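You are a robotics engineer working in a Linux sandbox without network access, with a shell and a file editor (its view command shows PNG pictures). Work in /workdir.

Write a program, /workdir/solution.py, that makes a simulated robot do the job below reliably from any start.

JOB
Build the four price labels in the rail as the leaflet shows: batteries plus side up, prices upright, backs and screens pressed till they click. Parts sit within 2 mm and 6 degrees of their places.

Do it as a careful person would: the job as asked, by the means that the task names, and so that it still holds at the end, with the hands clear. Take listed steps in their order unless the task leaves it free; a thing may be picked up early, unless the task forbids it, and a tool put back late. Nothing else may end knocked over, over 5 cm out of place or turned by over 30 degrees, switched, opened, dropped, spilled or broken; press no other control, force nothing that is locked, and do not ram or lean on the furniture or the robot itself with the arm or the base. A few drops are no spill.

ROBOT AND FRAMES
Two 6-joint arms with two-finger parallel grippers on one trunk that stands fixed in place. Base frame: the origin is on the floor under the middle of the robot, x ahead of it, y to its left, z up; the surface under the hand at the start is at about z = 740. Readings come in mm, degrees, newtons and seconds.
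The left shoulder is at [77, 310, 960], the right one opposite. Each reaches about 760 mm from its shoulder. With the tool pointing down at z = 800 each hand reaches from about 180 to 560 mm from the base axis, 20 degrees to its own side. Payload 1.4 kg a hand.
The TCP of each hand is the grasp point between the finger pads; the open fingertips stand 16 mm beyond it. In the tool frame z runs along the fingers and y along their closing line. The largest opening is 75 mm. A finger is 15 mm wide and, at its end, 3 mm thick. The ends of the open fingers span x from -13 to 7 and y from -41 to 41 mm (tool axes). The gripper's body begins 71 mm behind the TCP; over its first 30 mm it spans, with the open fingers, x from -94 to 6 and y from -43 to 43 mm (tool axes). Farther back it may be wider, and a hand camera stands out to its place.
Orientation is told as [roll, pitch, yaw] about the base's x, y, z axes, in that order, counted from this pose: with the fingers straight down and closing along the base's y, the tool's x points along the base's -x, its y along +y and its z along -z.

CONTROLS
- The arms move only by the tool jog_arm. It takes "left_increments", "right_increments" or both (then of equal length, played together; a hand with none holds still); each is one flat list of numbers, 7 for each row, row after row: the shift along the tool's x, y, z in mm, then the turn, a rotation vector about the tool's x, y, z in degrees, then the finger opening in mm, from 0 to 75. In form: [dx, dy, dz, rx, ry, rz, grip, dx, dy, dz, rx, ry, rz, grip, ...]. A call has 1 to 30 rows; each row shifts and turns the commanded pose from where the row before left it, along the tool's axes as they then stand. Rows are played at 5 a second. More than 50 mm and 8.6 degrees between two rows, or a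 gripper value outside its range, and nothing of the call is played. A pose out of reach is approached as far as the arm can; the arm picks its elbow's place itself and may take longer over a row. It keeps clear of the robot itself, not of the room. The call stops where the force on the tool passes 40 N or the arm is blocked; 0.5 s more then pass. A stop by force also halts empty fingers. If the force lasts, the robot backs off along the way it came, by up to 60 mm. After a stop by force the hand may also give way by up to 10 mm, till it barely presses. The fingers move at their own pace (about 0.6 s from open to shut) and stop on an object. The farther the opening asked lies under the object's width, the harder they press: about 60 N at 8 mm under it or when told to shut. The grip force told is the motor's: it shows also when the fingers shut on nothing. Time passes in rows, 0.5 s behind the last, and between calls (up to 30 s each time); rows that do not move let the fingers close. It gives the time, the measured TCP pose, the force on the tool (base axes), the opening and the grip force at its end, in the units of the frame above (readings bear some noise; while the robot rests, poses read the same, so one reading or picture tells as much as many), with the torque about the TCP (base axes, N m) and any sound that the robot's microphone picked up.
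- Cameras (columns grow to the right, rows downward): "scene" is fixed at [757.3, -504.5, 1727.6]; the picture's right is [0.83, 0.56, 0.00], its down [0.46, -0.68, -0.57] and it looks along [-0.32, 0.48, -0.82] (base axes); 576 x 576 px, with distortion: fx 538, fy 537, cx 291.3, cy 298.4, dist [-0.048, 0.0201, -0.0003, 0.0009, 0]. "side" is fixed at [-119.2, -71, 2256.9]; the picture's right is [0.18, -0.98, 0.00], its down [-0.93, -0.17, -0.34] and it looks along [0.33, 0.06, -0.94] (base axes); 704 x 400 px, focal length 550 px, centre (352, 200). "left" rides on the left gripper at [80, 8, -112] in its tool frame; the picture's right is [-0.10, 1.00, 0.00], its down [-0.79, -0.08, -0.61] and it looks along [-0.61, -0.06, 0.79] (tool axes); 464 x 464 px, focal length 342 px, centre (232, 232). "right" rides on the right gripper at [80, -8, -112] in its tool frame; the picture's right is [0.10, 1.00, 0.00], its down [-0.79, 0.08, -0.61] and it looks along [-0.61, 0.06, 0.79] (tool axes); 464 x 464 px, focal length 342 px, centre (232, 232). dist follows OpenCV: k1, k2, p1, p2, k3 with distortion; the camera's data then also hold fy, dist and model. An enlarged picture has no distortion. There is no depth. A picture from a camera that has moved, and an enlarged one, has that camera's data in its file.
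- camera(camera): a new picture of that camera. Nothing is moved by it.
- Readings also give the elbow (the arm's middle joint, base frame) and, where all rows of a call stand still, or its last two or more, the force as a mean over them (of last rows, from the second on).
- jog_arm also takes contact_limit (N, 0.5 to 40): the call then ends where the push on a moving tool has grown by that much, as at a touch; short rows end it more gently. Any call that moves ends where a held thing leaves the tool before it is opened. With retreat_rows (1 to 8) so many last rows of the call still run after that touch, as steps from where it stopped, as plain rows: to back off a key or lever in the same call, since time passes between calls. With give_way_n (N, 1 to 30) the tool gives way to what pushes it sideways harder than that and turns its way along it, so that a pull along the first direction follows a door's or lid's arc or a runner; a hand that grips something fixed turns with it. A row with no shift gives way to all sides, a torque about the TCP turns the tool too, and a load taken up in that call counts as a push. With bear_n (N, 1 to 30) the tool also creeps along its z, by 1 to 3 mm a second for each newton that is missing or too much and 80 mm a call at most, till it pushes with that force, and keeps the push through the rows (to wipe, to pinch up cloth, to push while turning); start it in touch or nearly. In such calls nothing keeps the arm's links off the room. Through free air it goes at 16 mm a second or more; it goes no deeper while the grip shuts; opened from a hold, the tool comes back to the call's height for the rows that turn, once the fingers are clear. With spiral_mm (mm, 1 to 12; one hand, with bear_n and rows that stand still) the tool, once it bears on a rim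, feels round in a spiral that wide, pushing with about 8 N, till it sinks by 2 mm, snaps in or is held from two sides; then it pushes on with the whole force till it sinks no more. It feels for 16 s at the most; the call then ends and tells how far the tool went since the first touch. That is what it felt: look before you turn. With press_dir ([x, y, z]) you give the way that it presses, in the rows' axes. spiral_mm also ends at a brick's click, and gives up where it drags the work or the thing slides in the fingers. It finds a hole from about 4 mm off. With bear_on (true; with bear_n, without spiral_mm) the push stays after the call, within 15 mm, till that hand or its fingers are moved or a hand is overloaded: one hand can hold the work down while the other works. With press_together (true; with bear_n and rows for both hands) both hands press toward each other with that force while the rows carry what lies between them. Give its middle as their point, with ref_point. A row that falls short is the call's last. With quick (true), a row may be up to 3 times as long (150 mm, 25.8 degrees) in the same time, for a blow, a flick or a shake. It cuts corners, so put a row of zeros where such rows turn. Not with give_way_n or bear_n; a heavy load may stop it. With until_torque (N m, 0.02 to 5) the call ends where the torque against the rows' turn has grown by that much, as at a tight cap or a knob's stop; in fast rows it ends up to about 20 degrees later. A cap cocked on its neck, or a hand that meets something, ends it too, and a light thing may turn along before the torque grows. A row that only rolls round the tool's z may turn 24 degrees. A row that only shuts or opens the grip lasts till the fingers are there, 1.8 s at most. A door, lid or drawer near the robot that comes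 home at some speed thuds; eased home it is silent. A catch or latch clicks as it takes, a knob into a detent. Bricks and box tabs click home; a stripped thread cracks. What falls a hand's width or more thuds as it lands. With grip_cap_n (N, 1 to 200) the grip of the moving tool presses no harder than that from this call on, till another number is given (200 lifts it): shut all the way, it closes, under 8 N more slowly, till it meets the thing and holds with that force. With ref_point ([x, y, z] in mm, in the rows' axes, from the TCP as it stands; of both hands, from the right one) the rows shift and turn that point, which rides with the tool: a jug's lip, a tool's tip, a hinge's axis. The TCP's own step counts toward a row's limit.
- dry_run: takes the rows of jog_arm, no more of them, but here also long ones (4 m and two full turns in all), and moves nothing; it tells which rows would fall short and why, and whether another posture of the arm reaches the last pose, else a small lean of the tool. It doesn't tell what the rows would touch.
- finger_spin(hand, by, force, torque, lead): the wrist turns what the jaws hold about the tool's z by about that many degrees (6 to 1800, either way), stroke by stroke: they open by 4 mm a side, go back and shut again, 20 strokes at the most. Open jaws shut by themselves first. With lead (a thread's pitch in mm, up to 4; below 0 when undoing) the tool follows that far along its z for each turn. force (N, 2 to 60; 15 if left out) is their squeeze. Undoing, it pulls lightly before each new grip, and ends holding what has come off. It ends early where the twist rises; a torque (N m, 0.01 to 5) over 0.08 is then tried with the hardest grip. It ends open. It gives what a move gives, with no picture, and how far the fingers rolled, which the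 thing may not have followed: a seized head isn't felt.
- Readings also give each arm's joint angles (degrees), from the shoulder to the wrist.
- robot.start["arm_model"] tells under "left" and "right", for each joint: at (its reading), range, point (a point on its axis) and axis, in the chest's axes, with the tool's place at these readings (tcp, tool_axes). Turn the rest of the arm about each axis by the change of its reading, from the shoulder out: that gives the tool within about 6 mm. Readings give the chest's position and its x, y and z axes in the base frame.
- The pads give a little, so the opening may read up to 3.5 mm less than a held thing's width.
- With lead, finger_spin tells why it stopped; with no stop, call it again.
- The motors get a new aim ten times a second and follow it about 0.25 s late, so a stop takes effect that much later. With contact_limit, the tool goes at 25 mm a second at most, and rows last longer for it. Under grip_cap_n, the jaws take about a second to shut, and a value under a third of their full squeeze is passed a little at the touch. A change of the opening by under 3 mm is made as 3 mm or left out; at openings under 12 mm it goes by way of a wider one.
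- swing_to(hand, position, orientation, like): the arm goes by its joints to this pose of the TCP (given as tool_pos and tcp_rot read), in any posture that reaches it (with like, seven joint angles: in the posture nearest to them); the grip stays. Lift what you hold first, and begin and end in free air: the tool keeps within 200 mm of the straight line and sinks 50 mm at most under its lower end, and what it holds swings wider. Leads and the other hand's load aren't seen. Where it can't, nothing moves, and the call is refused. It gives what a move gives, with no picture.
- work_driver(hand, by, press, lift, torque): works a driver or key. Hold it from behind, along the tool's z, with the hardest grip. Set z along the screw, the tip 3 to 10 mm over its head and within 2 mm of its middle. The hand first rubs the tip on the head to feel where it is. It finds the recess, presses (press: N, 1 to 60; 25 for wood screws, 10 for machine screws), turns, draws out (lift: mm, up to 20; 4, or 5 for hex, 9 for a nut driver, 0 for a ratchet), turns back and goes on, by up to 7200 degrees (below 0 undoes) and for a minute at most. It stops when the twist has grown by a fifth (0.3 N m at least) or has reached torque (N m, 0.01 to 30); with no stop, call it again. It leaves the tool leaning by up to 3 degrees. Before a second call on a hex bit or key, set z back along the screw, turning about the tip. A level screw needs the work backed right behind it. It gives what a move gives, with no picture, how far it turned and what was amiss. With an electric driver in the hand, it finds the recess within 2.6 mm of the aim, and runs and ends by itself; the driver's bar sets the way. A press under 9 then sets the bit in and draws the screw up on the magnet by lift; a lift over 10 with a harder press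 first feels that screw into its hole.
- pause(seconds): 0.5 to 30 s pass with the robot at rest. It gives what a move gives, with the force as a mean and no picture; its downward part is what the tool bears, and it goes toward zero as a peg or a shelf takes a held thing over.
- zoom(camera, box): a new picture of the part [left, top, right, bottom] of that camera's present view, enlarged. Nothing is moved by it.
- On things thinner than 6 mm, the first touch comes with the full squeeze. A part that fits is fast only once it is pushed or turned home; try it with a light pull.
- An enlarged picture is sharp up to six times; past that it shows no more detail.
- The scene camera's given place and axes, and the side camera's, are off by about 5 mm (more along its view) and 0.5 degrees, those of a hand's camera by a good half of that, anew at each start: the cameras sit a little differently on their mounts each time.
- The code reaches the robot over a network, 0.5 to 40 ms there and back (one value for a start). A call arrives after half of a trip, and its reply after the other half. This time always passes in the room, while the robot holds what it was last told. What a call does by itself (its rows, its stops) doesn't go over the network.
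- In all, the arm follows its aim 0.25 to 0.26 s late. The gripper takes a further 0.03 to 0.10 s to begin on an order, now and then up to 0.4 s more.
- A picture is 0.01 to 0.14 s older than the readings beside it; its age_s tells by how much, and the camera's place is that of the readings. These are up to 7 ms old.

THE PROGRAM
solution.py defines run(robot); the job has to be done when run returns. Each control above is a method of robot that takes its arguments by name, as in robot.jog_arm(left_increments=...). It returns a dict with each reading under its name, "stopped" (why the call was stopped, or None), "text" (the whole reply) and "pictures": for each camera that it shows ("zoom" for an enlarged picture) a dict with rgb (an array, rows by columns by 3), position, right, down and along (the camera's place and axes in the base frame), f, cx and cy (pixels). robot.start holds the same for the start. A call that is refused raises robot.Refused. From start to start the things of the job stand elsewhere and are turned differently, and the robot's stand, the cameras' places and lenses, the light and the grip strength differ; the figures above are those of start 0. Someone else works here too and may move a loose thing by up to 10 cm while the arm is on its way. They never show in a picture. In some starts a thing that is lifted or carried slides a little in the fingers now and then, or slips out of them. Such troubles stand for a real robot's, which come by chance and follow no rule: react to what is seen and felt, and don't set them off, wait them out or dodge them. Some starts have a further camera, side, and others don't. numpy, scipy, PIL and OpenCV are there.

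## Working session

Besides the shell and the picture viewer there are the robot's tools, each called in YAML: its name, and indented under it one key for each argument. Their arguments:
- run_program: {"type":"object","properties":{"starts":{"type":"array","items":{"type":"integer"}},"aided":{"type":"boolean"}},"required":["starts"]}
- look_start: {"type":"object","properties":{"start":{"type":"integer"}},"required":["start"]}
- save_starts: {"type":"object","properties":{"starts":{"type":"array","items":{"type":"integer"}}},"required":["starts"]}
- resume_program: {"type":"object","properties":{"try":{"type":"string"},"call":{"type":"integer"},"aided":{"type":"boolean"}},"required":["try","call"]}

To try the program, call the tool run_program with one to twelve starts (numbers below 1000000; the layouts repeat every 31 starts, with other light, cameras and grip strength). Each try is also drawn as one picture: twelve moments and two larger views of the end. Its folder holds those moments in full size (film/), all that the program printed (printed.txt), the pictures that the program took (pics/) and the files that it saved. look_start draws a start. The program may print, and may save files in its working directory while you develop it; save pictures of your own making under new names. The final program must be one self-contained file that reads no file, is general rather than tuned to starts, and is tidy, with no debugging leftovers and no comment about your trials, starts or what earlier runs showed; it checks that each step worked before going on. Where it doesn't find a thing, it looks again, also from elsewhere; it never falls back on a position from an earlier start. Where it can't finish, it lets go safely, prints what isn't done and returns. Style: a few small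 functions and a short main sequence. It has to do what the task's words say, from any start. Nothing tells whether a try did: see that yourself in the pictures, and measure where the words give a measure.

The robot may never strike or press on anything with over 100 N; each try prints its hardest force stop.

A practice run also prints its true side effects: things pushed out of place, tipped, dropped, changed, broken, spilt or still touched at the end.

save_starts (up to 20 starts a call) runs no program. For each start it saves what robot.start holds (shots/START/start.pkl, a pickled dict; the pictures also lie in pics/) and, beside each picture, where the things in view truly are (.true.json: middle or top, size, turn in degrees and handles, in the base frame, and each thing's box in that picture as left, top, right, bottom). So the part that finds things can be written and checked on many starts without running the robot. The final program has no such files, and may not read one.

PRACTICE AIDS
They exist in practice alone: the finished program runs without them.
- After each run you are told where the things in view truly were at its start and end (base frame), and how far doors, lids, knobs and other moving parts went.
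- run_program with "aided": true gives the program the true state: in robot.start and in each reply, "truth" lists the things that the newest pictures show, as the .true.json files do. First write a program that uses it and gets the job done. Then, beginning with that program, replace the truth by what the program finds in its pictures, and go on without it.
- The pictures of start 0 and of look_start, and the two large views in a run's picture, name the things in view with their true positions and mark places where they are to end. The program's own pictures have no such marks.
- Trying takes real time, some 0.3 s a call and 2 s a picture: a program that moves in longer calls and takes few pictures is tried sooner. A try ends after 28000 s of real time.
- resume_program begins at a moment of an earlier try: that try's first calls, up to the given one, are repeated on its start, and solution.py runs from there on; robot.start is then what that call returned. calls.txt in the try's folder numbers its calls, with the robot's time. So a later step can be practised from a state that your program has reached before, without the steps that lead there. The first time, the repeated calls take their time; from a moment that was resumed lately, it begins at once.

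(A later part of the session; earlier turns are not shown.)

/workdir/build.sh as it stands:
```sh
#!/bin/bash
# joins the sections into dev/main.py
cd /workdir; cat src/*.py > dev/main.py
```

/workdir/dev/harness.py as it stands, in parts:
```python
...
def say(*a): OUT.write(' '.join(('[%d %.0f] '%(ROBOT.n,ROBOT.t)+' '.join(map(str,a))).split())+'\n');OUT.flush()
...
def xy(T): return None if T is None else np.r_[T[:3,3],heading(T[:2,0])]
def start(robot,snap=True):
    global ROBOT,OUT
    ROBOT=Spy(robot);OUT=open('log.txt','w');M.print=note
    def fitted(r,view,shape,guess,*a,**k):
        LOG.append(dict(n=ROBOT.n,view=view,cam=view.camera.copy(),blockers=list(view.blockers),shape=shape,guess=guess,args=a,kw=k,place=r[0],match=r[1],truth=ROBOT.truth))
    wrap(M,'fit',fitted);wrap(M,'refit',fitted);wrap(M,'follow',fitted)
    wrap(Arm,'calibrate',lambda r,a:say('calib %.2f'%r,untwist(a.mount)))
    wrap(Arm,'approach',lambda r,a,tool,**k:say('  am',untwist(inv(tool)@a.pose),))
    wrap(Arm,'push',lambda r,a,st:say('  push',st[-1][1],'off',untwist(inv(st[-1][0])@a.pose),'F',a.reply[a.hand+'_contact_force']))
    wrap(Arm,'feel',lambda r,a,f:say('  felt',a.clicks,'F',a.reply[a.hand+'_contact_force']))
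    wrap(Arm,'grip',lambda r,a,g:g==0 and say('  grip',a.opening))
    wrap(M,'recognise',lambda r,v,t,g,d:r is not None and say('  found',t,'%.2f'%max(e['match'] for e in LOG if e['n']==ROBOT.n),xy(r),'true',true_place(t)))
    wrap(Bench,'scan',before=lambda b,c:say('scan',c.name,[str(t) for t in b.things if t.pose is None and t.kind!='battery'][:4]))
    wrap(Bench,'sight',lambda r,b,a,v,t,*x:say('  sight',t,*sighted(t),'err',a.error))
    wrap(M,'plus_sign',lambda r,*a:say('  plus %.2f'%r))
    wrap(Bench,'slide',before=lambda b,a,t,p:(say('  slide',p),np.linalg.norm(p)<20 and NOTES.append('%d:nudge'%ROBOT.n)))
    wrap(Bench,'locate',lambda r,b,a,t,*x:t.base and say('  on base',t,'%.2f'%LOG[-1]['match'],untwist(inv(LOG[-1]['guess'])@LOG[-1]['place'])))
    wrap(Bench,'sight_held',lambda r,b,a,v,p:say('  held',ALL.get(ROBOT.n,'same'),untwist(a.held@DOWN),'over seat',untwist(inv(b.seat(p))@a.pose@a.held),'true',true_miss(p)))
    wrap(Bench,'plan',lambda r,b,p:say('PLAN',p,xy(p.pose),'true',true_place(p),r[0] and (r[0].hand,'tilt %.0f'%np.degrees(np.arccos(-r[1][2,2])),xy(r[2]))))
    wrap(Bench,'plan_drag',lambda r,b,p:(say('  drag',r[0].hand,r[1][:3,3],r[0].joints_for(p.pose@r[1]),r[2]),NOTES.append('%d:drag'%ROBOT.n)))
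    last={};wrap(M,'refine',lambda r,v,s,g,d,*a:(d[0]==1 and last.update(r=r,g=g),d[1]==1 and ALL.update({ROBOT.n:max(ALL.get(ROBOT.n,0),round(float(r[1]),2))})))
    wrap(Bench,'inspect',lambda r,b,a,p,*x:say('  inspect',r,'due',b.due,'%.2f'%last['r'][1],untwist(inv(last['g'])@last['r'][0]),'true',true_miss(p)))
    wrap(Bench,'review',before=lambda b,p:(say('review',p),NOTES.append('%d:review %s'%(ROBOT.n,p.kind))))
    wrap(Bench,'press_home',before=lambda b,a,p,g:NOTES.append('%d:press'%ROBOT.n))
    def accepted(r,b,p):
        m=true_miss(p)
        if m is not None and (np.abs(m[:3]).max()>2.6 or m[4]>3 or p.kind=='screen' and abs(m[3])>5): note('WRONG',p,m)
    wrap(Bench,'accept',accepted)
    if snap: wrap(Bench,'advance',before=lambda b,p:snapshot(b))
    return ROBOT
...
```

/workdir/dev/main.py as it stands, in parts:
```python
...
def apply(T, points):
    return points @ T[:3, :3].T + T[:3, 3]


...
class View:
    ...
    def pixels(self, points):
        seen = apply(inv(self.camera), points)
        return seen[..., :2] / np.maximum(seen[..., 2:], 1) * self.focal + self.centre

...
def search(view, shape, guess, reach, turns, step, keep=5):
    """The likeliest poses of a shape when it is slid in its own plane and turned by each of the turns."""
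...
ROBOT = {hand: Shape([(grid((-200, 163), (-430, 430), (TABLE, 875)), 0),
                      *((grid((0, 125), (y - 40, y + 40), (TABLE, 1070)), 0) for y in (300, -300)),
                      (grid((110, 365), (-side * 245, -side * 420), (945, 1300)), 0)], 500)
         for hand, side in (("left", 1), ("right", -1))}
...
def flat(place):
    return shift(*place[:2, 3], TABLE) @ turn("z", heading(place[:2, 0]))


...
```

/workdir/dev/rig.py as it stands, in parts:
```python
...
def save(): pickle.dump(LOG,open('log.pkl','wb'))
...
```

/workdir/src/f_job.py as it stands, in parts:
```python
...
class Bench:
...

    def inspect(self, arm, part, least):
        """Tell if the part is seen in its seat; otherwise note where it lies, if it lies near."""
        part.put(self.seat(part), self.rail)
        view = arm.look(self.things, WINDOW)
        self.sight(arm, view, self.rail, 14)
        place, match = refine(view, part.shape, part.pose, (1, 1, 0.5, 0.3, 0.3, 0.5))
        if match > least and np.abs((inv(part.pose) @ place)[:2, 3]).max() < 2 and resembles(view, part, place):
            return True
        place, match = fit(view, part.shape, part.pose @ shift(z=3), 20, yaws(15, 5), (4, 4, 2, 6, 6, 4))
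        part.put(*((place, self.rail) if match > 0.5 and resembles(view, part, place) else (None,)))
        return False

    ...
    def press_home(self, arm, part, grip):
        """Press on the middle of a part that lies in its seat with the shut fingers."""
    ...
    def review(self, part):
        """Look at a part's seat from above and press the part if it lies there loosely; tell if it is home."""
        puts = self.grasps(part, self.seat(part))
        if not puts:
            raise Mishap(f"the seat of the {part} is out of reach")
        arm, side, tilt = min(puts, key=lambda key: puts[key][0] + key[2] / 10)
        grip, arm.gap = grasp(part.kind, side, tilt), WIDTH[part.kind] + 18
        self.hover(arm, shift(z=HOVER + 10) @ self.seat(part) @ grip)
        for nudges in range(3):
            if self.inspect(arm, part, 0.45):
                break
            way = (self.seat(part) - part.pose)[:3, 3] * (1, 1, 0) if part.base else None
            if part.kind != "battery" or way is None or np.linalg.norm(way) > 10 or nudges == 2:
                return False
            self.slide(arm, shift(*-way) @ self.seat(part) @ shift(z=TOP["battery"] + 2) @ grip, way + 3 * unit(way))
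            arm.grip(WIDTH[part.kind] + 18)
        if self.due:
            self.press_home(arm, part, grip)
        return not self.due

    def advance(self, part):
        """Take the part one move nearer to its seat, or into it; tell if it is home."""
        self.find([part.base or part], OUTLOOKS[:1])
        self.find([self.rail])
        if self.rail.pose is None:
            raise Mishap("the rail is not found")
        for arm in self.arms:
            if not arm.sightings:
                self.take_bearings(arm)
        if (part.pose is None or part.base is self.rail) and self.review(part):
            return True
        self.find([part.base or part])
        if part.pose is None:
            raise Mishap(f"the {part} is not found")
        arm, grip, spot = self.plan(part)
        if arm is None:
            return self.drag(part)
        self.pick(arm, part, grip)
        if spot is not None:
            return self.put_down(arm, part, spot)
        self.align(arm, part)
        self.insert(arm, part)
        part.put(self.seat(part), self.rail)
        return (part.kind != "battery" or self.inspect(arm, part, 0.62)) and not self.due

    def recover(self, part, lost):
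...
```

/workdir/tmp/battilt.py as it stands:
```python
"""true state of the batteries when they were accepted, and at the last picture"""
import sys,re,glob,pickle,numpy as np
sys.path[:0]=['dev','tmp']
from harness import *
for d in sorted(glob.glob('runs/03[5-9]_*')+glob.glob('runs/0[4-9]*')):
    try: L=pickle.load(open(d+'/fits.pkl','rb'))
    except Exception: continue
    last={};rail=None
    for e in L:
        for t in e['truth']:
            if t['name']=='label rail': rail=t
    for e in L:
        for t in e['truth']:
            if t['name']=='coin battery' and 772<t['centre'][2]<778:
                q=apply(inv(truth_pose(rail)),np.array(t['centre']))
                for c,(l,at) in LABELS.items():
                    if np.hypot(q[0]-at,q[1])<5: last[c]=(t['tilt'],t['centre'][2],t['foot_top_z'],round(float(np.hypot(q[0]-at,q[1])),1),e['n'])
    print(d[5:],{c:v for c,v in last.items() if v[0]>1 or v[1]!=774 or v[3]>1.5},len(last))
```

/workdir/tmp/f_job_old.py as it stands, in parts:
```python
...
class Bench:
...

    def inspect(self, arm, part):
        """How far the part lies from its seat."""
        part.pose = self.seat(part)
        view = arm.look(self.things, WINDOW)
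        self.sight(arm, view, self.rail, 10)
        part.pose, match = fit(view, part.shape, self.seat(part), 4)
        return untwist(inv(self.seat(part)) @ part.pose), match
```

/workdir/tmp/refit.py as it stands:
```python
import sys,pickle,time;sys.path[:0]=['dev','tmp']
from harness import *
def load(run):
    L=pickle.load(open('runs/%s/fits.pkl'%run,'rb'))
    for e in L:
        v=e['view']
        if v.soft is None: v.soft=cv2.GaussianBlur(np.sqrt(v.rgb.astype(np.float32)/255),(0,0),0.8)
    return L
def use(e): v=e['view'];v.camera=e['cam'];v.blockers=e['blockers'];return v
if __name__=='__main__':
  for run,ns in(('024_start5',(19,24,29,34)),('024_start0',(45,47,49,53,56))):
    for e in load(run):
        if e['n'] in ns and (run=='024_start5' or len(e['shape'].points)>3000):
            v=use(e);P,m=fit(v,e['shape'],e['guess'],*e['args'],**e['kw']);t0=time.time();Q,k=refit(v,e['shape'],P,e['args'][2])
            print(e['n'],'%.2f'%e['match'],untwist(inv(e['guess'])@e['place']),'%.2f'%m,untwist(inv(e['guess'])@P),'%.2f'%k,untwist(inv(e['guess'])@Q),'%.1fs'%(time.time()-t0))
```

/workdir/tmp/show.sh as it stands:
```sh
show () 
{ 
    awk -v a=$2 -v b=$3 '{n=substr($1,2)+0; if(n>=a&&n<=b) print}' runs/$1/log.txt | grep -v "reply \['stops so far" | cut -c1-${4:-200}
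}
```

```bash
cd /workdir && python - <<'EOF'
def sub(f,a,b):
    s=open(f).read();assert s.count(a)==1,(f,a,s.count(a));open(f,'w').write(s.replace(a,b))
f='src/f_job.py'
sub(f,'''    def inspect(self, arm, part, least):''','''    def inspect(self, arm, part):''')
sub(f,'''        if match > least and np.abs''','''        if match > 0.45 and np.abs''')
sub(f,'''            if self.inspect(arm, part, 0.45):''','''            if self.inspect(arm, part):''')
sub(f,'''        if self.due:
            self.press_home(arm, part, grip)
        return not self.due
''','''        self.press_home(arm, part, grip)
        return not self.due and (part.kind != "battery" or self.inspect(arm, part))
''')
sub(f,'''        return (part.kind != "battery" or self.inspect(arm, part, 0.62)) and not self.due
''','''        return part.kind != "battery" and not self.due  # a battery gives no click, so it is always reviewed
''')
sub(f,'''        if (part.pose is None or part.base is self.rail) and self.review(part):
            return True
''','''        if (part.pose is None or part.base is self.rail) and self.review(part):
            return True
''')
f='dev/harness.py'
sub(f,'''NOTES.append('%d:review %s'%(ROBOT.n,p.kind))))''','''p.kind!='battery' and NOTES.append('%d:review %s'%(ROBOT.n,p.kind))))''')
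sub(f,'''before=lambda b,a,p,g:NOTES.append('%d:press'%ROBOT.n))''','''before=lambda b,a,p,g:say('  press home'))''')
sub(f,'''(np.abs(m[:3]).max()>2.6 or m[4]>3 or''','''(np.abs(m[:2]).max()>2.6 or abs(m[2])>0.6 or m[4]>1 or''')
EOF
./build.sh; sed -n '/def review/,/def recover/p' src/f_job.py
```

```text
    def review(self, part):
        """Look at a part's seat from above and press the part if it lies there loosely; tell if it is home."""
        puts = self.grasps(part, self.seat(part))
        if not puts:
            raise Mishap(f"the seat of the {part} is out of reach")
        arm, side, tilt = min(puts, key=lambda key: puts[key][0] + key[2] / 10)
        grip, arm.gap = grasp(part.kind, side, tilt), WIDTH[part.kind] + 18
        self.hover(arm, shift(z=HOVER + 10) @ self.seat(part) @ grip)
        for nudges in range(3):
            if self.inspect(arm, part):
                break
            way = (self.seat(part) - part.pose)[:3, 3] * (1, 1, 0) if part.base else None
            if part.kind != "battery" or way is None or np.linalg.norm(way) > 10 or nudges == 2:
                return False
            self.slide(arm, shift(*-way) @ self.seat(part) @ shift(z=TOP["battery"] + 2) @ grip, way + 3 * unit(way))
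            arm.grip(WIDTH[part.kind] + 18)
        self.press_home(arm, part, grip)
        return not self.due and (part.kind != "battery" or self.inspect(arm, part))

    def advance(self, part):
        """Take the part one move nearer to its seat, or into it; tell if it is home."""
        self.find([part.base or part], OUTLOOKS[:1])
        self.find([self.rail])
        if self.rail.pose is None:
            raise Mishap("the rail is not found")
        for arm in self.arms:
            if not arm.sightings:
                self.take_bearings(arm)
        if (part.pose is None or part.base is self.rail) and self.review(part):
            return True
        self.find([part.base or part])
        if part.pose is None:
            raise Mishap(f"the {part} is not found")
        arm, grip, spot = self.plan(part)
        if arm is None:
            return self.drag(part)
        self.pick(arm, part, grip)
        if spot is not None:
            return self.put_down(arm, part, spot)
        self.align(arm, part)
        self.insert(arm, part)
        part.put(self.seat(part), self.rail)
        return part.kind != "battery" and not self.due  # a battery gives no click, so it is always reviewed

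    def recover(self, part, lost):
```

run_program:
  starts: [150,126,129,148]
  aided: true

```text
start 150: the program ran to its end; ended at 610 s after 314 calls; force stops 0; side effects: none; picture: runs/038_start150/film.png
truly, at the start (base frame, mm): label rail middle [421.0, -58.0, 751.0], turned -90.0 degrees; coin battery middle [559.0, 31.0, 759.0], turned -95.0 degrees; coin battery middle [554.0, -29.0, 759.0], turned -95.0 degrees; coin battery middle [548.0, -89.0, 759.0], turned -95.0 degrees; coin battery middle [542.0, -148.0, 759.0], turned -95.0 degrees; green label back middle [471.0, 207.0, 751.0], turned -12.0 degrees; green label screen middle [263.0, -174.0, 746.0], turned 84.0 degrees; white label back middle [451.0, 458.0, 751.0], turned 127.0 degrees; white label screen middle [522.0, -419.0, 746.0], turned 56.0 degrees; red label back middle [362.0, 209.0, 751.0], turned -70.0 degrees; red label screen middle [395.0, -397.0, 746.0], turned -8.0 degrees; yellow label back middle [468.0, 294.0, 751.0], turned 18.0 degrees; yellow label screen middle [323.0, -498.0, 746.0], turned 136.0 degrees; battery board middle [551.0, -59.0, 748.0], turned -95.0 degrees
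truly, at the end (base frame, mm): label rail middle [421.0, -58.0, 751.0], turned -90.0 degrees; coin battery middle [420.0, 92.0, 774.0], turned -135.0 degrees; coin battery middle [421.0, -12.0, 774.0], turned 3.0 degrees; coin battery middle [421.0, -110.0, 774.0], turned -140.0 degrees; coin battery middle [421.0, -202.0, 774.0], turned -119.0 degrees; green label back middle [421.0, 92.0, 767.0], turned -91.0 degrees; green label screen middle [421.0, 92.0, 777.0], turned -90.0 degrees; white label back middle [421.0, -12.0, 767.0], turned 90.0 degrees; white label screen middle [421.0, -12.0, 777.0], turned -90.0 degrees; red label back middle [421.0, -110.0, 767.0], turned -90.0 degrees; red label screen middle [421.0, -110.0, 777.0], turned -90.0 degrees; yellow label back middle [421.0, -202.0, 767.0], turned 90.0 degrees; yellow label screen middle [421.0, -202.0, 777.0], turned -90.0 degrees
149:WRONG green battery [  0.  -1.   0. -45.   3.] | 85 pictures, 556 s

start 126: the program ran to its end; ended at 671 s after 345 calls; force stops 0; side effects: none; picture: runs/038_start126/film.png
truly, at the start (base frame, mm): label rail middle [421.0, 92.0, 751.0], turned -90.0 degrees; coin battery middle [501.0, 118.0, 759.0], turned -84.0 degrees; coin battery middle [507.0, 58.0, 759.0], turned -84.0 degrees; coin battery middle [514.0, -2.0, 759.0], turned -84.0 degrees; coin battery middle [521.0, -61.0, 759.0], turned -84.0 degrees; green label back middle [313.0, 577.0, 751.0], turned 114.0 degrees; green label screen middle [500.0, -184.0, 746.0], turned 24.0 degrees; white label back middle [508.0, 277.0, 751.0], turned -76.0 degrees; white label screen middle [307.0, -87.0, 746.0], turned 108.0 degrees; red label back middle [281.0,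 224.0, 751.0], turned -127.0 degrees; red label screen middle [364.0, -340.0, 746.0], turned 56.0 degrees; yellow label back middle [440.0, 441.0, 751.0], turned 16.0 degrees; yellow label screen middle [326.0, -223.0, 746.0], turned 130.0 degrees; battery board middle [511.0, 28.0, 748.0], turned -84.0 degrees; leaflet middle [698.0, 90.0, 873.0], turned -81.0 degrees
truly, at the end (base frame, mm): label rail middle [421.0, 92.0, 751.0], turned -90.0 degrees; coin battery middle [420.0, 242.0, 774.0], turned 134.0 degrees; coin battery middle [421.0, 138.0, 774.0], turned -45.0 degrees; coin battery middle [422.0, 40.0, 774.0], turned -29.0 degrees; coin battery middle [421.0, -52.0, 774.0], turned 90.0 degrees; green label back middle [421.0, 242.0, 767.0], turned -91.0 degrees; green label screen middle [421.0, 242.0, 777.0], turned -91.0 degrees; white label back middle [421.0, 138.0, 767.0], turned -91.0 degrees; white label screen middle [421.0, 138.0, 777.0], turned -91.0 degrees; red label back middle [421.0, 40.0, 767.0], turned 90.0 degrees; red label screen middle [421.0, 40.0, 777.0], turned -91.0 degrees; yellow label back middle [421.0, -52.0, 767.0], turned -91.0 degrees; yellow label screen middle [421.0, -52.0, 777.0], turned -91.0 degrees; end cap middle [393.0, -607.0, 754.0], turned 0.0 degrees
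146:WRONG green battery [   0.   -1.    0. -136.    3.] | 90 pictures, 584 s

start 129: the program ran to its end; ended at 690 s after 451 calls; force stops 0; side effects: none; picture: runs/038_start129/film.png
truly, at the start (base frame, mm): label rail middle [471.0, -108.0, 751.0], turned -90.0 degrees; coin battery middle [565.0, 12.0, 759.0], turned -87.0 degrees; coin battery middle [568.0, -48.0, 759.0], turned -87.0 degrees; coin battery middle [570.0, -108.0, 759.0], turned -87.0 degrees; coin battery middle [573.0, -168.0, 759.0], turned -87.0 degrees; green label back middle [558.0, 204.0, 751.0], turned 171.0 degrees; green label screen middle [578.0, -288.0, 746.0], turned -121.0 degrees; white label back middle [456.0, 298.0, 751.0], turned 72.0 degrees; white label screen middle [338.0, -355.0, 746.0], turned 134.0 degrees; red label back middle [328.0, -93.0, 751.0], turned -97.0 degrees; red label screen middle [329.0, -483.0, 746.0], turned -33.0 degrees; yellow label back middle [448.0, 181.0, 751.0], turned -145.0 degrees; yellow label screen middle [682.0, -490.0, 746.0], turned 100.0 degrees; battery board middle [569.0, -78.0, 748.0], turned -87.0 degrees
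truly, at the end (base frame, mm): 
284:drag; 309:review screen; 371:yellow screen is not found.; 388:review screen; 450:yellow screen is not found.; 450:Not built in: yellow screen | 201 pictures, 638 s

start 148: the program ran to its end; ended at 781 s after 398 calls; force stops 0; side effects: none; picture: runs/038_start148/film.png
truly, at the start (base frame, mm): label rail middle [451.0, -102.0, 751.0], turned 98.0 degrees; coin battery middle [559.0, -17.0, 759.0], turned -87.0 degrees; coin battery middle [562.0, -77.0, 759.0], turned -87.0 degrees; coin battery middle [565.0, -137.0, 759.0], turned -87.0 degrees; coin battery middle [568.0, -197.0, 759.0], turned -87.0 degrees; green label back middle [534.0, 376.0, 751.0], turned -164.0 degrees; green label screen middle [258.0, -234.0, 746.0], turned 67.0 degrees; white label back middle [665.0, 223.0, 751.0], turned 15.0 degrees; white label screen middle [758.0, -382.0, 746.0], turned -2.0 degrees; red label back middle [374.0, 205.0, 751.0], turned -43.0 degrees; red label screen middle [440.0, -395.0, 746.0], turned -164.0 degrees; yellow label back middle [544.0, 194.0, 751.0], turned -158.0 degrees; yellow label screen middle [501.0, -528.0, 746.0], turned 29.0 degrees; battery board middle [563.0, -107.0, 748.0], turned -87.0 degrees
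truly, at the end (base frame, mm): label rail middle [451.0, -102.0, 751.0], turned 98.0 degrees; coin battery middle [444.0, -50.0, 774.0], turned -8.0 degrees; coin battery middle [457.0, -147.0, 774.0], turned 7.0 degrees; coin battery middle [471.0, -250.0, 774.0], turned 68.0 degrees; green label back middle [471.0, -250.0, 767.0], turned -83.0 degrees; green label screen middle [471.0, -250.0, 777.0], turned 97.0 degrees; white label back middle [457.0, -147.0, 767.0], turned -82.0 degrees; white label screen middle [457.0, -147.0, 777.0], turned 97.0 degrees; red label back middle [444.0, -50.0, 767.0], turned -83.0 degrees; red label screen middle [444.0, -50.0, 777.0], turned 97.0 degrees; yellow label back middle [432.0, 41.0, 767.0], turned 97.0 degrees; yellow label screen middle [432.0, 41.0, 777.0], turned 97.0 degrees; battery board middle [562.0, -107.0, 748.0], turned -88.0 degrees
270:drag; 276:white screen is not where it was expected.; 278:drag; 281:white screen is not where it was expected.; 284:drag; 288:white screen is not where it was expected.; 291:drag; 301:drag; 311:drag; 321:drag | 114 pictures, 678 s
```

```bash
cd /workdir; source tmp/show.sh; show 038_start129 283 330 200 | sed 's/ err .*//' | cut -c1-170 | head -40; echo; show 038_start148 269 332 200 | grep -v " am \[" | grep -v "scan s" | sed 's/ err .*//' | cut -c1-170
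```

```text
[284 552] PLAN yellow label's screen [ 676.1 -489.7 740. 100.2] true [([682.0, -490.0, 746.0], 100.0, 0)] None
[284 552] drag right [ 3.5 9. 25.5] [-21.8 69.7 58.4 14.7 -4.8 84.7] [-121.2 70. 0. ]
[286 559] am [-1.3 -1.5 -0.3 0.1 0. -0.1]
[287 559] sight yellow label's screen 0.57 [-41.3 28.9 8.6 0.1 2. 1.1]
[287 559] slide [-121.2 70. 0. ]
[288 563] am [ 0.9 0. -1.5 0.1 -0.2 -0.1]
[289 564] push 4 off [ 0.4 -7.9 3.1 0.7 0.3 0.3] F [-0.6, 0.2, 6.6]
[291 570] scan scene ["yellow label's screen"]
[293 570] scan side ["yellow label's screen"]
[297 578] scan scene ["yellow label's screen"]
[299 578] scan side ["yellow label's screen"]
[301 578] scan left ["yellow label's screen"]
[303 580] scan scene ["yellow label's screen"]
[305 580] scan side ["yellow label's screen"]
[307 580] scan right ["yellow label's screen"]
[309 580] review yellow label's screen
[311 588] am [ 0. 2. -0.5 -0.5 0. 0.3]
[312 588] sight rail 0.62 [ 0.8 1.4 -1.9 0.2 -0.8 -0.2]
[312 588] inspect False due 1 0.67 [-1.2 -0.3 -0.6 -0. 0.2 0.1] true [ 294. 198. -31. -168. 0.]
[312 588] scan scene ["yellow label's screen"]
[314 588] scan side ["yellow label's screen"]
[318 596] scan scene ["yellow label's screen"]
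[320 596] scan side ["yellow label's screen"]
[322 596] scan left ["yellow label's screen"]
[324 598] scan scene ["yellow label's screen"]
[326 598] scan side ["yellow label's screen"]
[328 598] scan right ["yellow label's screen"]
[330 601] scan scene ["yellow label's screen"]

[270 542] PLAN white label's screen [ 768. -379. 740. -3.2] true [([758.0, -382.0, 746.0], -2.0, 0)] None
[270 542] drag right [-11.1 3.5 23.5] [-6.2 75.3 53.4 0.9 15. 89.2] [-137.9 24.3 0. ]
[276 558] !! Mishap: the white label's screen is not where it was expected.
[278 558] found white label's screen 0.77 [ 768.2 -379. 742.8 -3.1] true [([759.0, -382.0, 746.0], -3.0, 0)]
[278 558] PLAN white label's screen [ 768.2 -379. 740. -3.1] true [([759.0, -382.0, 746.0], -3.0, 0)] None
[278 558] drag right [-11.1 3.6 23.5] [-6.2 75.4 53.2 1. 15. 89.2] [-137.9 24.3 0. ]
[281 565] !! Mishap: the white label's screen is not where it was expected.
[284 565] found white label's screen 0.76 [ 768.3 -378.9 742.7 -3.1] true [([759.0, -382.0, 746.0], -3.0, 0)]
[284 565] PLAN white label's screen [ 768.3 -378.9 740. -3.1] true [([759.0, -382.0, 746.0], -3.0, 0)] None
[284 565] drag right [-11.1 3.5 23.5] [-6.2 75.4 53.2 1. 15. 89.2] [-137.9 24.3 0. ]
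[288 576] !! Mishap: the white label's screen is not where it was expected.
[291 576] found white label's screen 0.76 [ 768.3 -379. 742.7 -3.1] true [([759.0, -382.0, 746.0], -3.0, 0)]
[291 576] PLAN white label's screen [ 768.3 -379. 740. -3.1] true [([759.0, -382.0, 746.0], -3.0, 0)] None
[291 576] drag right [-11.1 3.6 23.5] [-6.2 75.4 53.2 1. 15. 89.2] [-137.9 24.3 0. ]
[294 584] sight white label's screen 0.50 [-0.1 -3.7 1.9 -0.9 -0.3 -0. ]
[294 584] slide [-137.9 24.3 0. ]
[296 588] push 4 off [ 0.5 -0.3 -0.3 -0. 0.2 0.1] F [-3.3, 1.7, 5.2]
[301 594] found white label's screen 0.90 [ 762.2 -378.1 742.8 -2.9] true [([753.0, -381.0, 746.0], -2.0, 0)]
[301 594] PLAN white label's screen [ 762.2 -378.1 740. -2.9] true [([753.0, -381.0, 746.0], -2.0, 0)] None
[301 594] drag right [-11.1 3.6 23.5] [-6.3 73.1 57.9 -1.6 15.2 89. ] [-137.9 24.3 0. ]
[304 601] sight white label's screen 0.63 [ 0.7 -1.7 1.1 -0.7 -0.2 0.1]
[304 601] slide [-137.9 24.3 0. ]
[306 606] push 4 off [ 0.8 -0.4 0.4 0. 0.3 0.3] F [-9.3, 1.2, 6.5]
[311 612] found white label's screen 0.91 [ 753.8 -376.7 742.8 -2.4] true [([744.0, -380.0, 746.0], -2.0, 0)]
[311 612] PLAN white label's screen [ 753.8 -376.7 740. -2.4] true [([744.0, -380.0, 746.0], -2.0, 0)] None
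[311 612] drag right [-11.5 -0.2 23.6] [-11.3 73. 59.2 -2.6 -3.6 85.6] [-137.9 24.3 0. ]
[314 619] sight white label's screen 0.91 [ 0.2 -0.4 -0.3 -0.3 0.1 0.1]
[314 619] slide [-137.9 24.3 0. ]
[316 624] push 4 off [-1. -0.9 0.2 0. 0.1 0.3] F [-7.6, 1.8, 7.8]
[321 630] found white label's screen 0.90 [ 748.9 -375.7 742.7 -2.8] true [([739.0, -379.0, 746.0], -2.0, 0)]
[321 630] PLAN white label's screen [ 748.9 -375.7 740. -2.8] true [([739.0, -379.0, 746.0], -2.0, 0)] None
[321 630] drag right [-31.7 -0.4 25.5] [-11.5 69.9 57.5 12. -3.1 84.8] [-137.9 24.3 0. ]
[325 640] sight white label's screen 0.92 [ 0.3 -1.1 -0.6 -0.5 0.1 0.2]
[325 640] slide [-137.9 24.3 0. ]
[328 647] push 4 off [-0.5 -1.7 0.5 0.2 0.2 0.5] F [-1.5, 0.6, 7.5]
```

```bash
cd /workdir && source tmp/show.sh; show 038_start150 132 149 200 | sed 's/ err .*//' | cut -c1-130 | grep -v plus; echo;  show 038_start126 130 146 200 | sed 's/ err .*//' | cut -c1-130 | grep -v plus;  sed -i "s/glob.glob('runs\/03\[5-9\]_\*')+glob.glob('runs\/0\[4-9\]\*')/glob.glob('runs\/'+sys.argv[1]+'*')/; s/v\[3\]>1.5/v[3]>2.5/" tmp/battilt.py; python tmp/battilt.py 038
```

```text
[132 253] am [-0.9 0.5 -0.8 -0.3 -0.2 0.1]
[133 253] held same [ 3.8 0.2 13.7 0. 30. -0. ] over seat [ 0.4 0.4 21.2 0.3 -0.2 0.1] true [ 2. 0. 20. -45. 0.]
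[133 253] sight rail 0.53 [-0.6 -0.3 0.8 -0.2 -0. -0.3]
[134 259] am [-1.5 -1. 0.7 0.4 -0.1 0.2]
[135 261] am [ 0.9 -0.4 -0. -0.3 0.2 -0.1]
[136 261] held same [ 3.8 0.2 13.7 0. 30. -0. ] over seat [-0.8 -0.3 8.5 0.2 0.2 0.2] true [ 0. 0. 8. -45. 0.]
[136 261] sight rail 0.53 [ 0.3 0. -0.3 -0. 0. 0. ]
[137 265] push 3 off [-0.2 -0.7 -3.7 0.1 0.3 0.2] F [-1.9, 2.1, 9.0]
[140 269] review green label's battery
[142 273] am [-1.1 0.9 0.7 0.2 -0.2 0.2]
[143 273] sight rail 0.61 [-2.2 -1.2 -0.1 -0.5 0.2 -0. ]
[143 273] inspect True due 0 0.73 [ 0.2 -0.7 0.1 -0. -0. 0. ] true [ 0. -1. 1. -46. 0.]
[143 273] press home
[144 278] am [ 0.1 -0.4 1.9 0.1 0.2 0. ]
[145 280] push 10 off [-1.6 0.8 0.6 0. -0.1 0.1] F [2.6, -1.3, 13.0]
[146 280] push 0 off [-0.6 1.3 -1.2 -0.4 0.5 0.3] F [3.1, -2.4, 4.7]
[149 283] sight rail 0.62 [-0.5 -0.4 1.2 -0.3 -0. 0. ]
[149 283] inspect True due 0 0.75 [ 0.3 -0.7 0. 0. 0. -0. ] true [ 0. -1. 0. -45. 3.]
[149 283] !! WRONG green label's battery [ 0. -1. 0. -45. 3.]
[149 283] PLAN white label's battery [555.6 -26.4 756.8 174.7] true [([420.0, 92.0, 774.0], -135.0, 3), ([554.0, -29.0, 759.0], -9

[130 246] am [-0.2 0.4 -1.5 -0. -0.1 -0.1]
[131 248] am [-0.5 0.9 -1.3 -0. 0.3 0. ]
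[132 248] held same [ 2.4 0. 11.8 -0. 0. -0. ] over seat [ 0.5 0.9 10.3 0. 0.3 -0. ] true [ 1. 1. 9. -135. 1.]
[132 248] sight rail 0.72 [-0.1 0.4 -0.1 0.2 0.1 0.1]
[133 252] push 3 off [ 0.2 0.6 -8.6 -0.1 1. 0.5] F [1.9, -2.2, 14.6]
[136 255] review green label's battery
[138 259] am [-1.6 0.4 3.6 0. 0. 0. ]
[139 262] am [-0.2 0.3 -1.1 -0.1 -0.4 -0.1]
[140 262] sight rail 0.66 [-0.2 0.7 -0.6 0.3 0. 0.1]
[140 262] inspect True due 0 0.96 [ 0.4 -0.8 0. -0. -0. 0. ] true [ 0. -1. 1. -136. 2.]
[140 262] press home
[141 266] am [-0.3 -0.9 0.8 0.1 0.1 0.1]
[142 268] push 10 off [-1. 0. -0.6 -0. 0.1 0.5] F [0.7, 0.3, 14.4]
[143 269] push 0 off [ 0. 0.7 -2. -0.3 0.7 0.6] F [-0.3, -0.7, 4.6]
[146 271] sight rail 0.66 [-1. -0. 2.1 0. -0. 0.1]
[146 271] inspect True due 0 0.81 [ 0.3 -0.8 0. -0. 0. 0. ] true [ 0. -1. 0. -136. 3.]
[146 271] !! WRONG green label's battery [ 0. -1. 0. -136. 3.]
[146 271] PLAN white label's battery [ 511.3 53.8 756.2 -128.5] true [([420.0, 242.0, 774.0], 134.0, 3), ([507.0, 58.0, 759.0], -8
038_start126 {'green': (3, 774.0, [771.0, 778.0], 1.0, 337)} 4
038_start129 {} 4
038_start148 {} 4
038_start150 {'green': (3, 774.0, [771.0, 778.0], 1.0, 307)} 4
```

```bash
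cd /workdir && python tmp/ov.py 038_start148 4 380 276 294 314 325 && cp tmp/m.png tmp/m1.png && python tmp/ov.py 038_start129 4 380 287 293 295 303 && python -c "
from PIL import Image;import numpy as np
Image.fromarray(np.vstack([np.array(Image.open(f)) for f in ('tmp/m1.png','tmp/m.png')])).save('tmp/m.png')"; ls runs/038_start129/pics | sed -n '1,400p' | grep -v json | awk 'NR>78 && NR<100' | tr '\n' ' '
```

```text
298_zoom.png 308_zoom.png 312_zoom.png 316_zoom.png 318_zoom.png 328_zoom.png 334_scene.png 335_zoom.png 336_side.png 337_zoom.png 340_scene.png 341_zoom.png 342_side.png 343_zoom.png 344_left.png 346_scene.png 347_zoom.png 348_side.png 349_zoom.png 350_right.png 351_zoom.png Traceback (most recent call last):
  File "/workdir/tmp/ov.py", line 16, in <module>
    E=[e for e in L if e['n']==n];sc=size/E[0]['view'].rgb.shape[0];im=draw(E[0],sc);best={}
                                          ~^^^
IndexError: list index out of range
```

View /workdir/tmp/m.png

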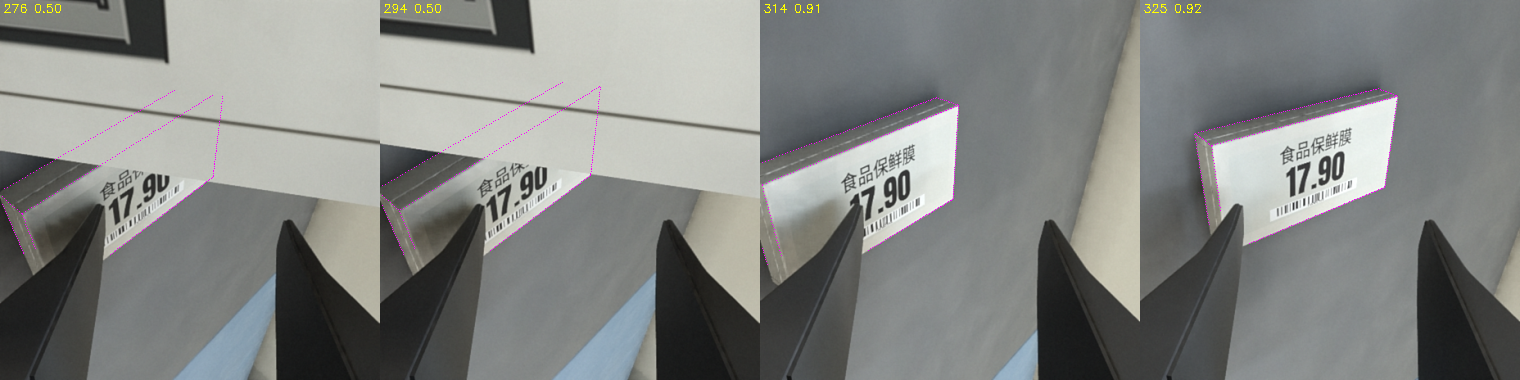

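```bash
cd /workdir && cat > tmp/leaf.py <<'EOF'
import sys,pickle,glob;sys.path[:0]=['dev','tmp']
from refit import *
from PIL import Image
b=pickle.load(open('runs/038_start148/state_270.pkl','rb'));print(xy(b.leaflet.pose))
L=load('038_start148');print([(e['n'],round(e['match'],2),xy(e['place'])) for e in L if e['shape'].corners[:,2].max()>200])
e=[e for e in L if e['n']==276][0];print(e['cam'][:3,3],apply(inv(b.leaflet.pose),e['cam'][:3,3]))
e=[e for e in L if e['shape'].corners[:,2].max()>200][0];v=use(e);im=v.rgb.copy()
for u in v.pixels(apply(b.leaflet.pose,b.leaflet.shape.points)):
    if 0<=u[0]<576 and 0<=u[1]<576: im[int(u[1]),int(u[0])]=(255,0,255)
P='runs/038_start129/pics/'
ims=[im]+[cv2.resize(np.array(Image.open(P+f).convert('RGB')),(576,576)) for f in('340_scene.png','341_zoom.png')]
Image.fromarray(np.hstack(ims)).save('tmp/m.png')
EOF
python tmp/leaf.py
```

```text
[774.  -79.8 739.8 -87. ]
[(15, np.float64(0.4), array([ 703.8,    1.6,  741.4, -111.7])), (15, np.float64(0.74), array([774. , -79.8, 739.8, -87. ])), (15, np.float64(0.2), array([762.8, -13.7, 740.2, -71.8]))]
[ 698.  -264.   837.4] [180.  -85.6  97.7]
```

View /workdir/tmp/m.png

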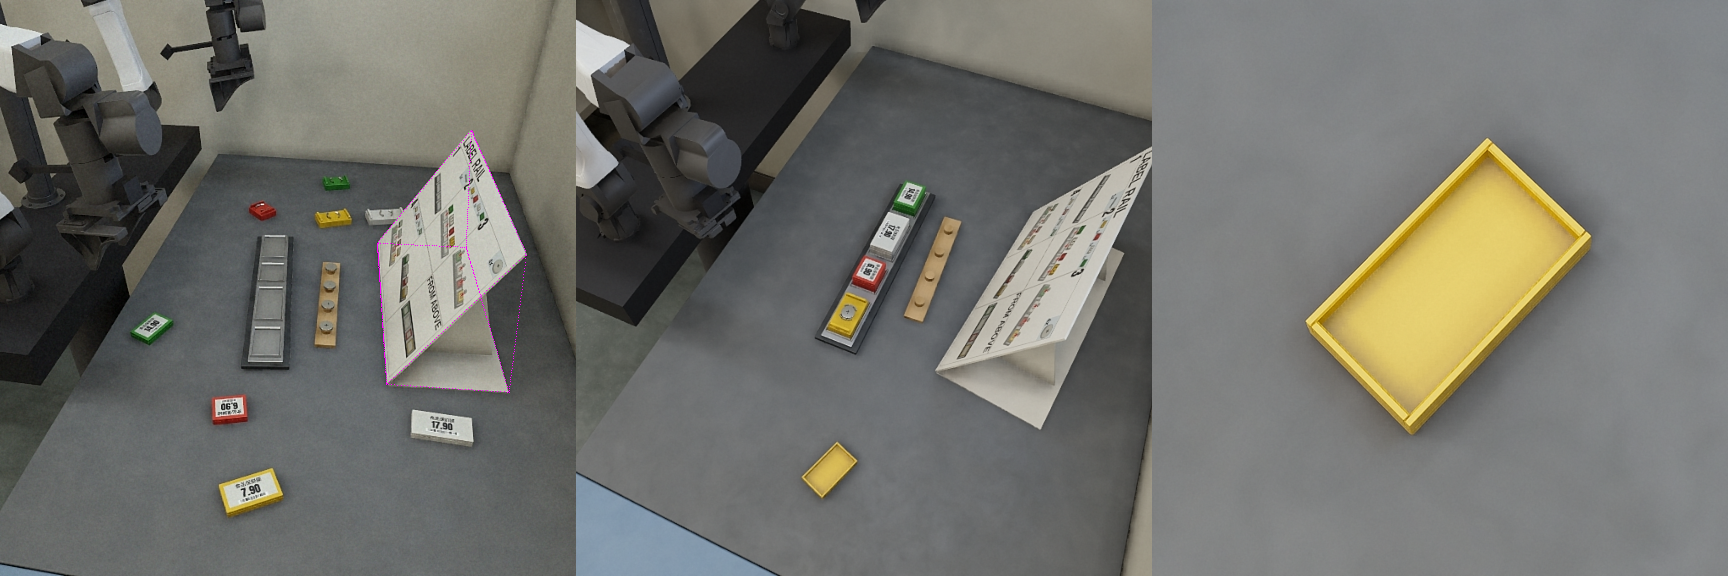

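```bash
cd /workdir && python tmp/ov.py 038_start129 2 400 287 && cp tmp/m.png tmp/m1.png && python tmp/ov.py 037_start146 1 400 190 && python -c "
from PIL import Image;import numpy as np
Image.fromarray(np.hstack([np.array(Image.open('tmp/m1.png'))[:,:400],np.array(Image.open('tmp/m.png'))])).save('tmp/m.png')"
python - <<'EOF'
import re,glob,numpy as np,collections
D=collections.defaultdict(list)
for f in sorted(glob.glob('/workdir/runs/03[2-9]_*/log.txt')):
    for l in open(f):
        m=re.search(r"\[(\d+) \d+\] sight (\w+) label's (\w+) ([\d.]+)(\S*) \[(.*?)\]",l)
        if m:
            d=np.array(m[6].split(),float);s=float(m[5][1:]) if m[5].startswith('>') else float(m[4])
            D[m[3],m[2]=='white'].append((s,round(float(np.linalg.norm(d[:3]))),f.split('/')[3][9:]+'/'+m[1]))
for k,v in D.items(): print(k,len(v),sorted(v)[:6],'largest moves',sorted(v,key=lambda x:-x[1])[:5])
EOF
```

```text
('back', True) 39 [(0.65, 36, '96/56'), (0.66, 5, '140/55'), (0.67, 2, '148/69'), (0.68, 53, '96/28'), (0.69, 2, '129/53'), (0.69, 7, '124/61')] largest moves [(0.68, 53, '96/28'), (0.65, 36, '96/56'), (0.75, 13, '131/29'), (0.76, 12, '144/68'), (0.69, 11, '130/70')]
('screen', True) 49 [(0.5, 4, '148/294'), (0.58, 58, '124/32'), (0.63, 2, '148/304'), (0.87, 3, '123/256'), (0.87, 5, '133/265'), (0.91, 1, '148/314')] largest moves [(0.58, 58, '124/32'), (0.98, 18, '110/35'), (0.96, 17, '144/46'), (0.97, 15, '133/32'), (0.98, 12, '126/34')]
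('back', False) 144 [(0.65, 2, '140/36'), (0.66, 3, '143/87'), (0.68, 12, '130/90'), (0.68, 12, '133/73'), (0.68, 15, '146/97'), (0.69, 1, '150/82')] largest moves [(0.78, 28, '125/28'), (0.77, 27, '130/28'), (0.74, 23, '148/29'), (0.79, 20, '136/28'), (0.71, 19, '144/42')]
('screen', False) 139 [(0.55, 42, '146/190'), (0.57, 51, '129/287'), (0.75, 4, '124/251'), (0.79, 8, '110/215'), (0.8, 59, '146/34'), (0.85, 2, '125/202')] largest moves [(0.8, 59, '146/34'), (0.57, 51, '129/287'), (0.55, 42, '146/190'), (0.92, 16, '139/39'), (0.88, 15, '146/208')]
('battery', True) 1 [(0.68, 4, '96/176')] largest moves [(0.68, 4, '96/176')]
('battery', False) 2 [(0.69, 2, '143/184'), (0.69, 2, '143/187')] largest moves [(0.69, 2, '143/184'), (0.69, 2, '143/187')]
```

View /workdir/tmp/m.png

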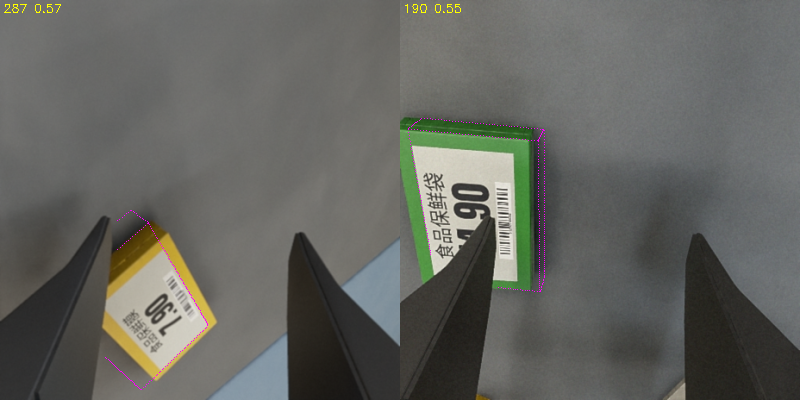

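```bash
cd /workdir && python - <<'EOF'
import re,glob,numpy as np
R=[]
for f in sorted(glob.glob('/workdir/runs/03[5-9]_*/log.txt')):
    kind=None
    for l in open(f):
        m=re.search(r"(PLAN|review) \w+ label's (\w+)",l)
        if m: kind=m[2]
        m=re.search(r"\[(\d+) \d+\] inspect (\w+) due \d ([\d.]+) \[(.*?)\] true \[(.*?)\]",l)
        if m and kind=='battery':
            d=np.array(m[4].split(),float);t=np.array(m[5].split(),float);R.append((t[4],t[2],abs(d[0]),abs(d[1]),float(m[3])))
R=np.array(R);flat=(R[:,0]==0)&(R[:,1]==0)
print(flat.sum(),'flat: x',np.percentile(R[flat,2],[50,90,100]),'y',np.percentile(R[flat,3],[50,90,97,100]),'match',np.percentile(R[flat,4],[0,5,50]))
print(R[~flat])
EOF
```

```text
95 flat: x [0.2 0.4 0.5] y [0.2   0.6   0.618 0.8  ] match [0.49 0.61 0.77]
[[2.   0.   0.2  0.1  0.75]
 [1.   1.   1.   0.2  0.84]
 [2.   0.   0.2  0.2  0.64]
 [1.   1.   0.2  0.3  0.91]
 [1.   0.   0.3  0.2  0.67]
 [1.   1.   0.6  0.1  0.81]
 [2.   0.   0.6  0.7  0.73]
 [0.   1.   0.2  0.6  0.62]
 [0.   1.   0.1  0.6  0.79]
 [1.   1.   0.2  0.2  0.86]
 [6.   0.   0.4  0.1  0.37]
 [6.   0.   0.2  1.1  0.89]
 [2.   1.   0.4  0.8  0.96]
 [3.   0.   0.3  0.8  0.81]
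 [0.   1.   0.2  0.7  0.73]
 [3.   0.   0.3  0.7  0.75]]
```

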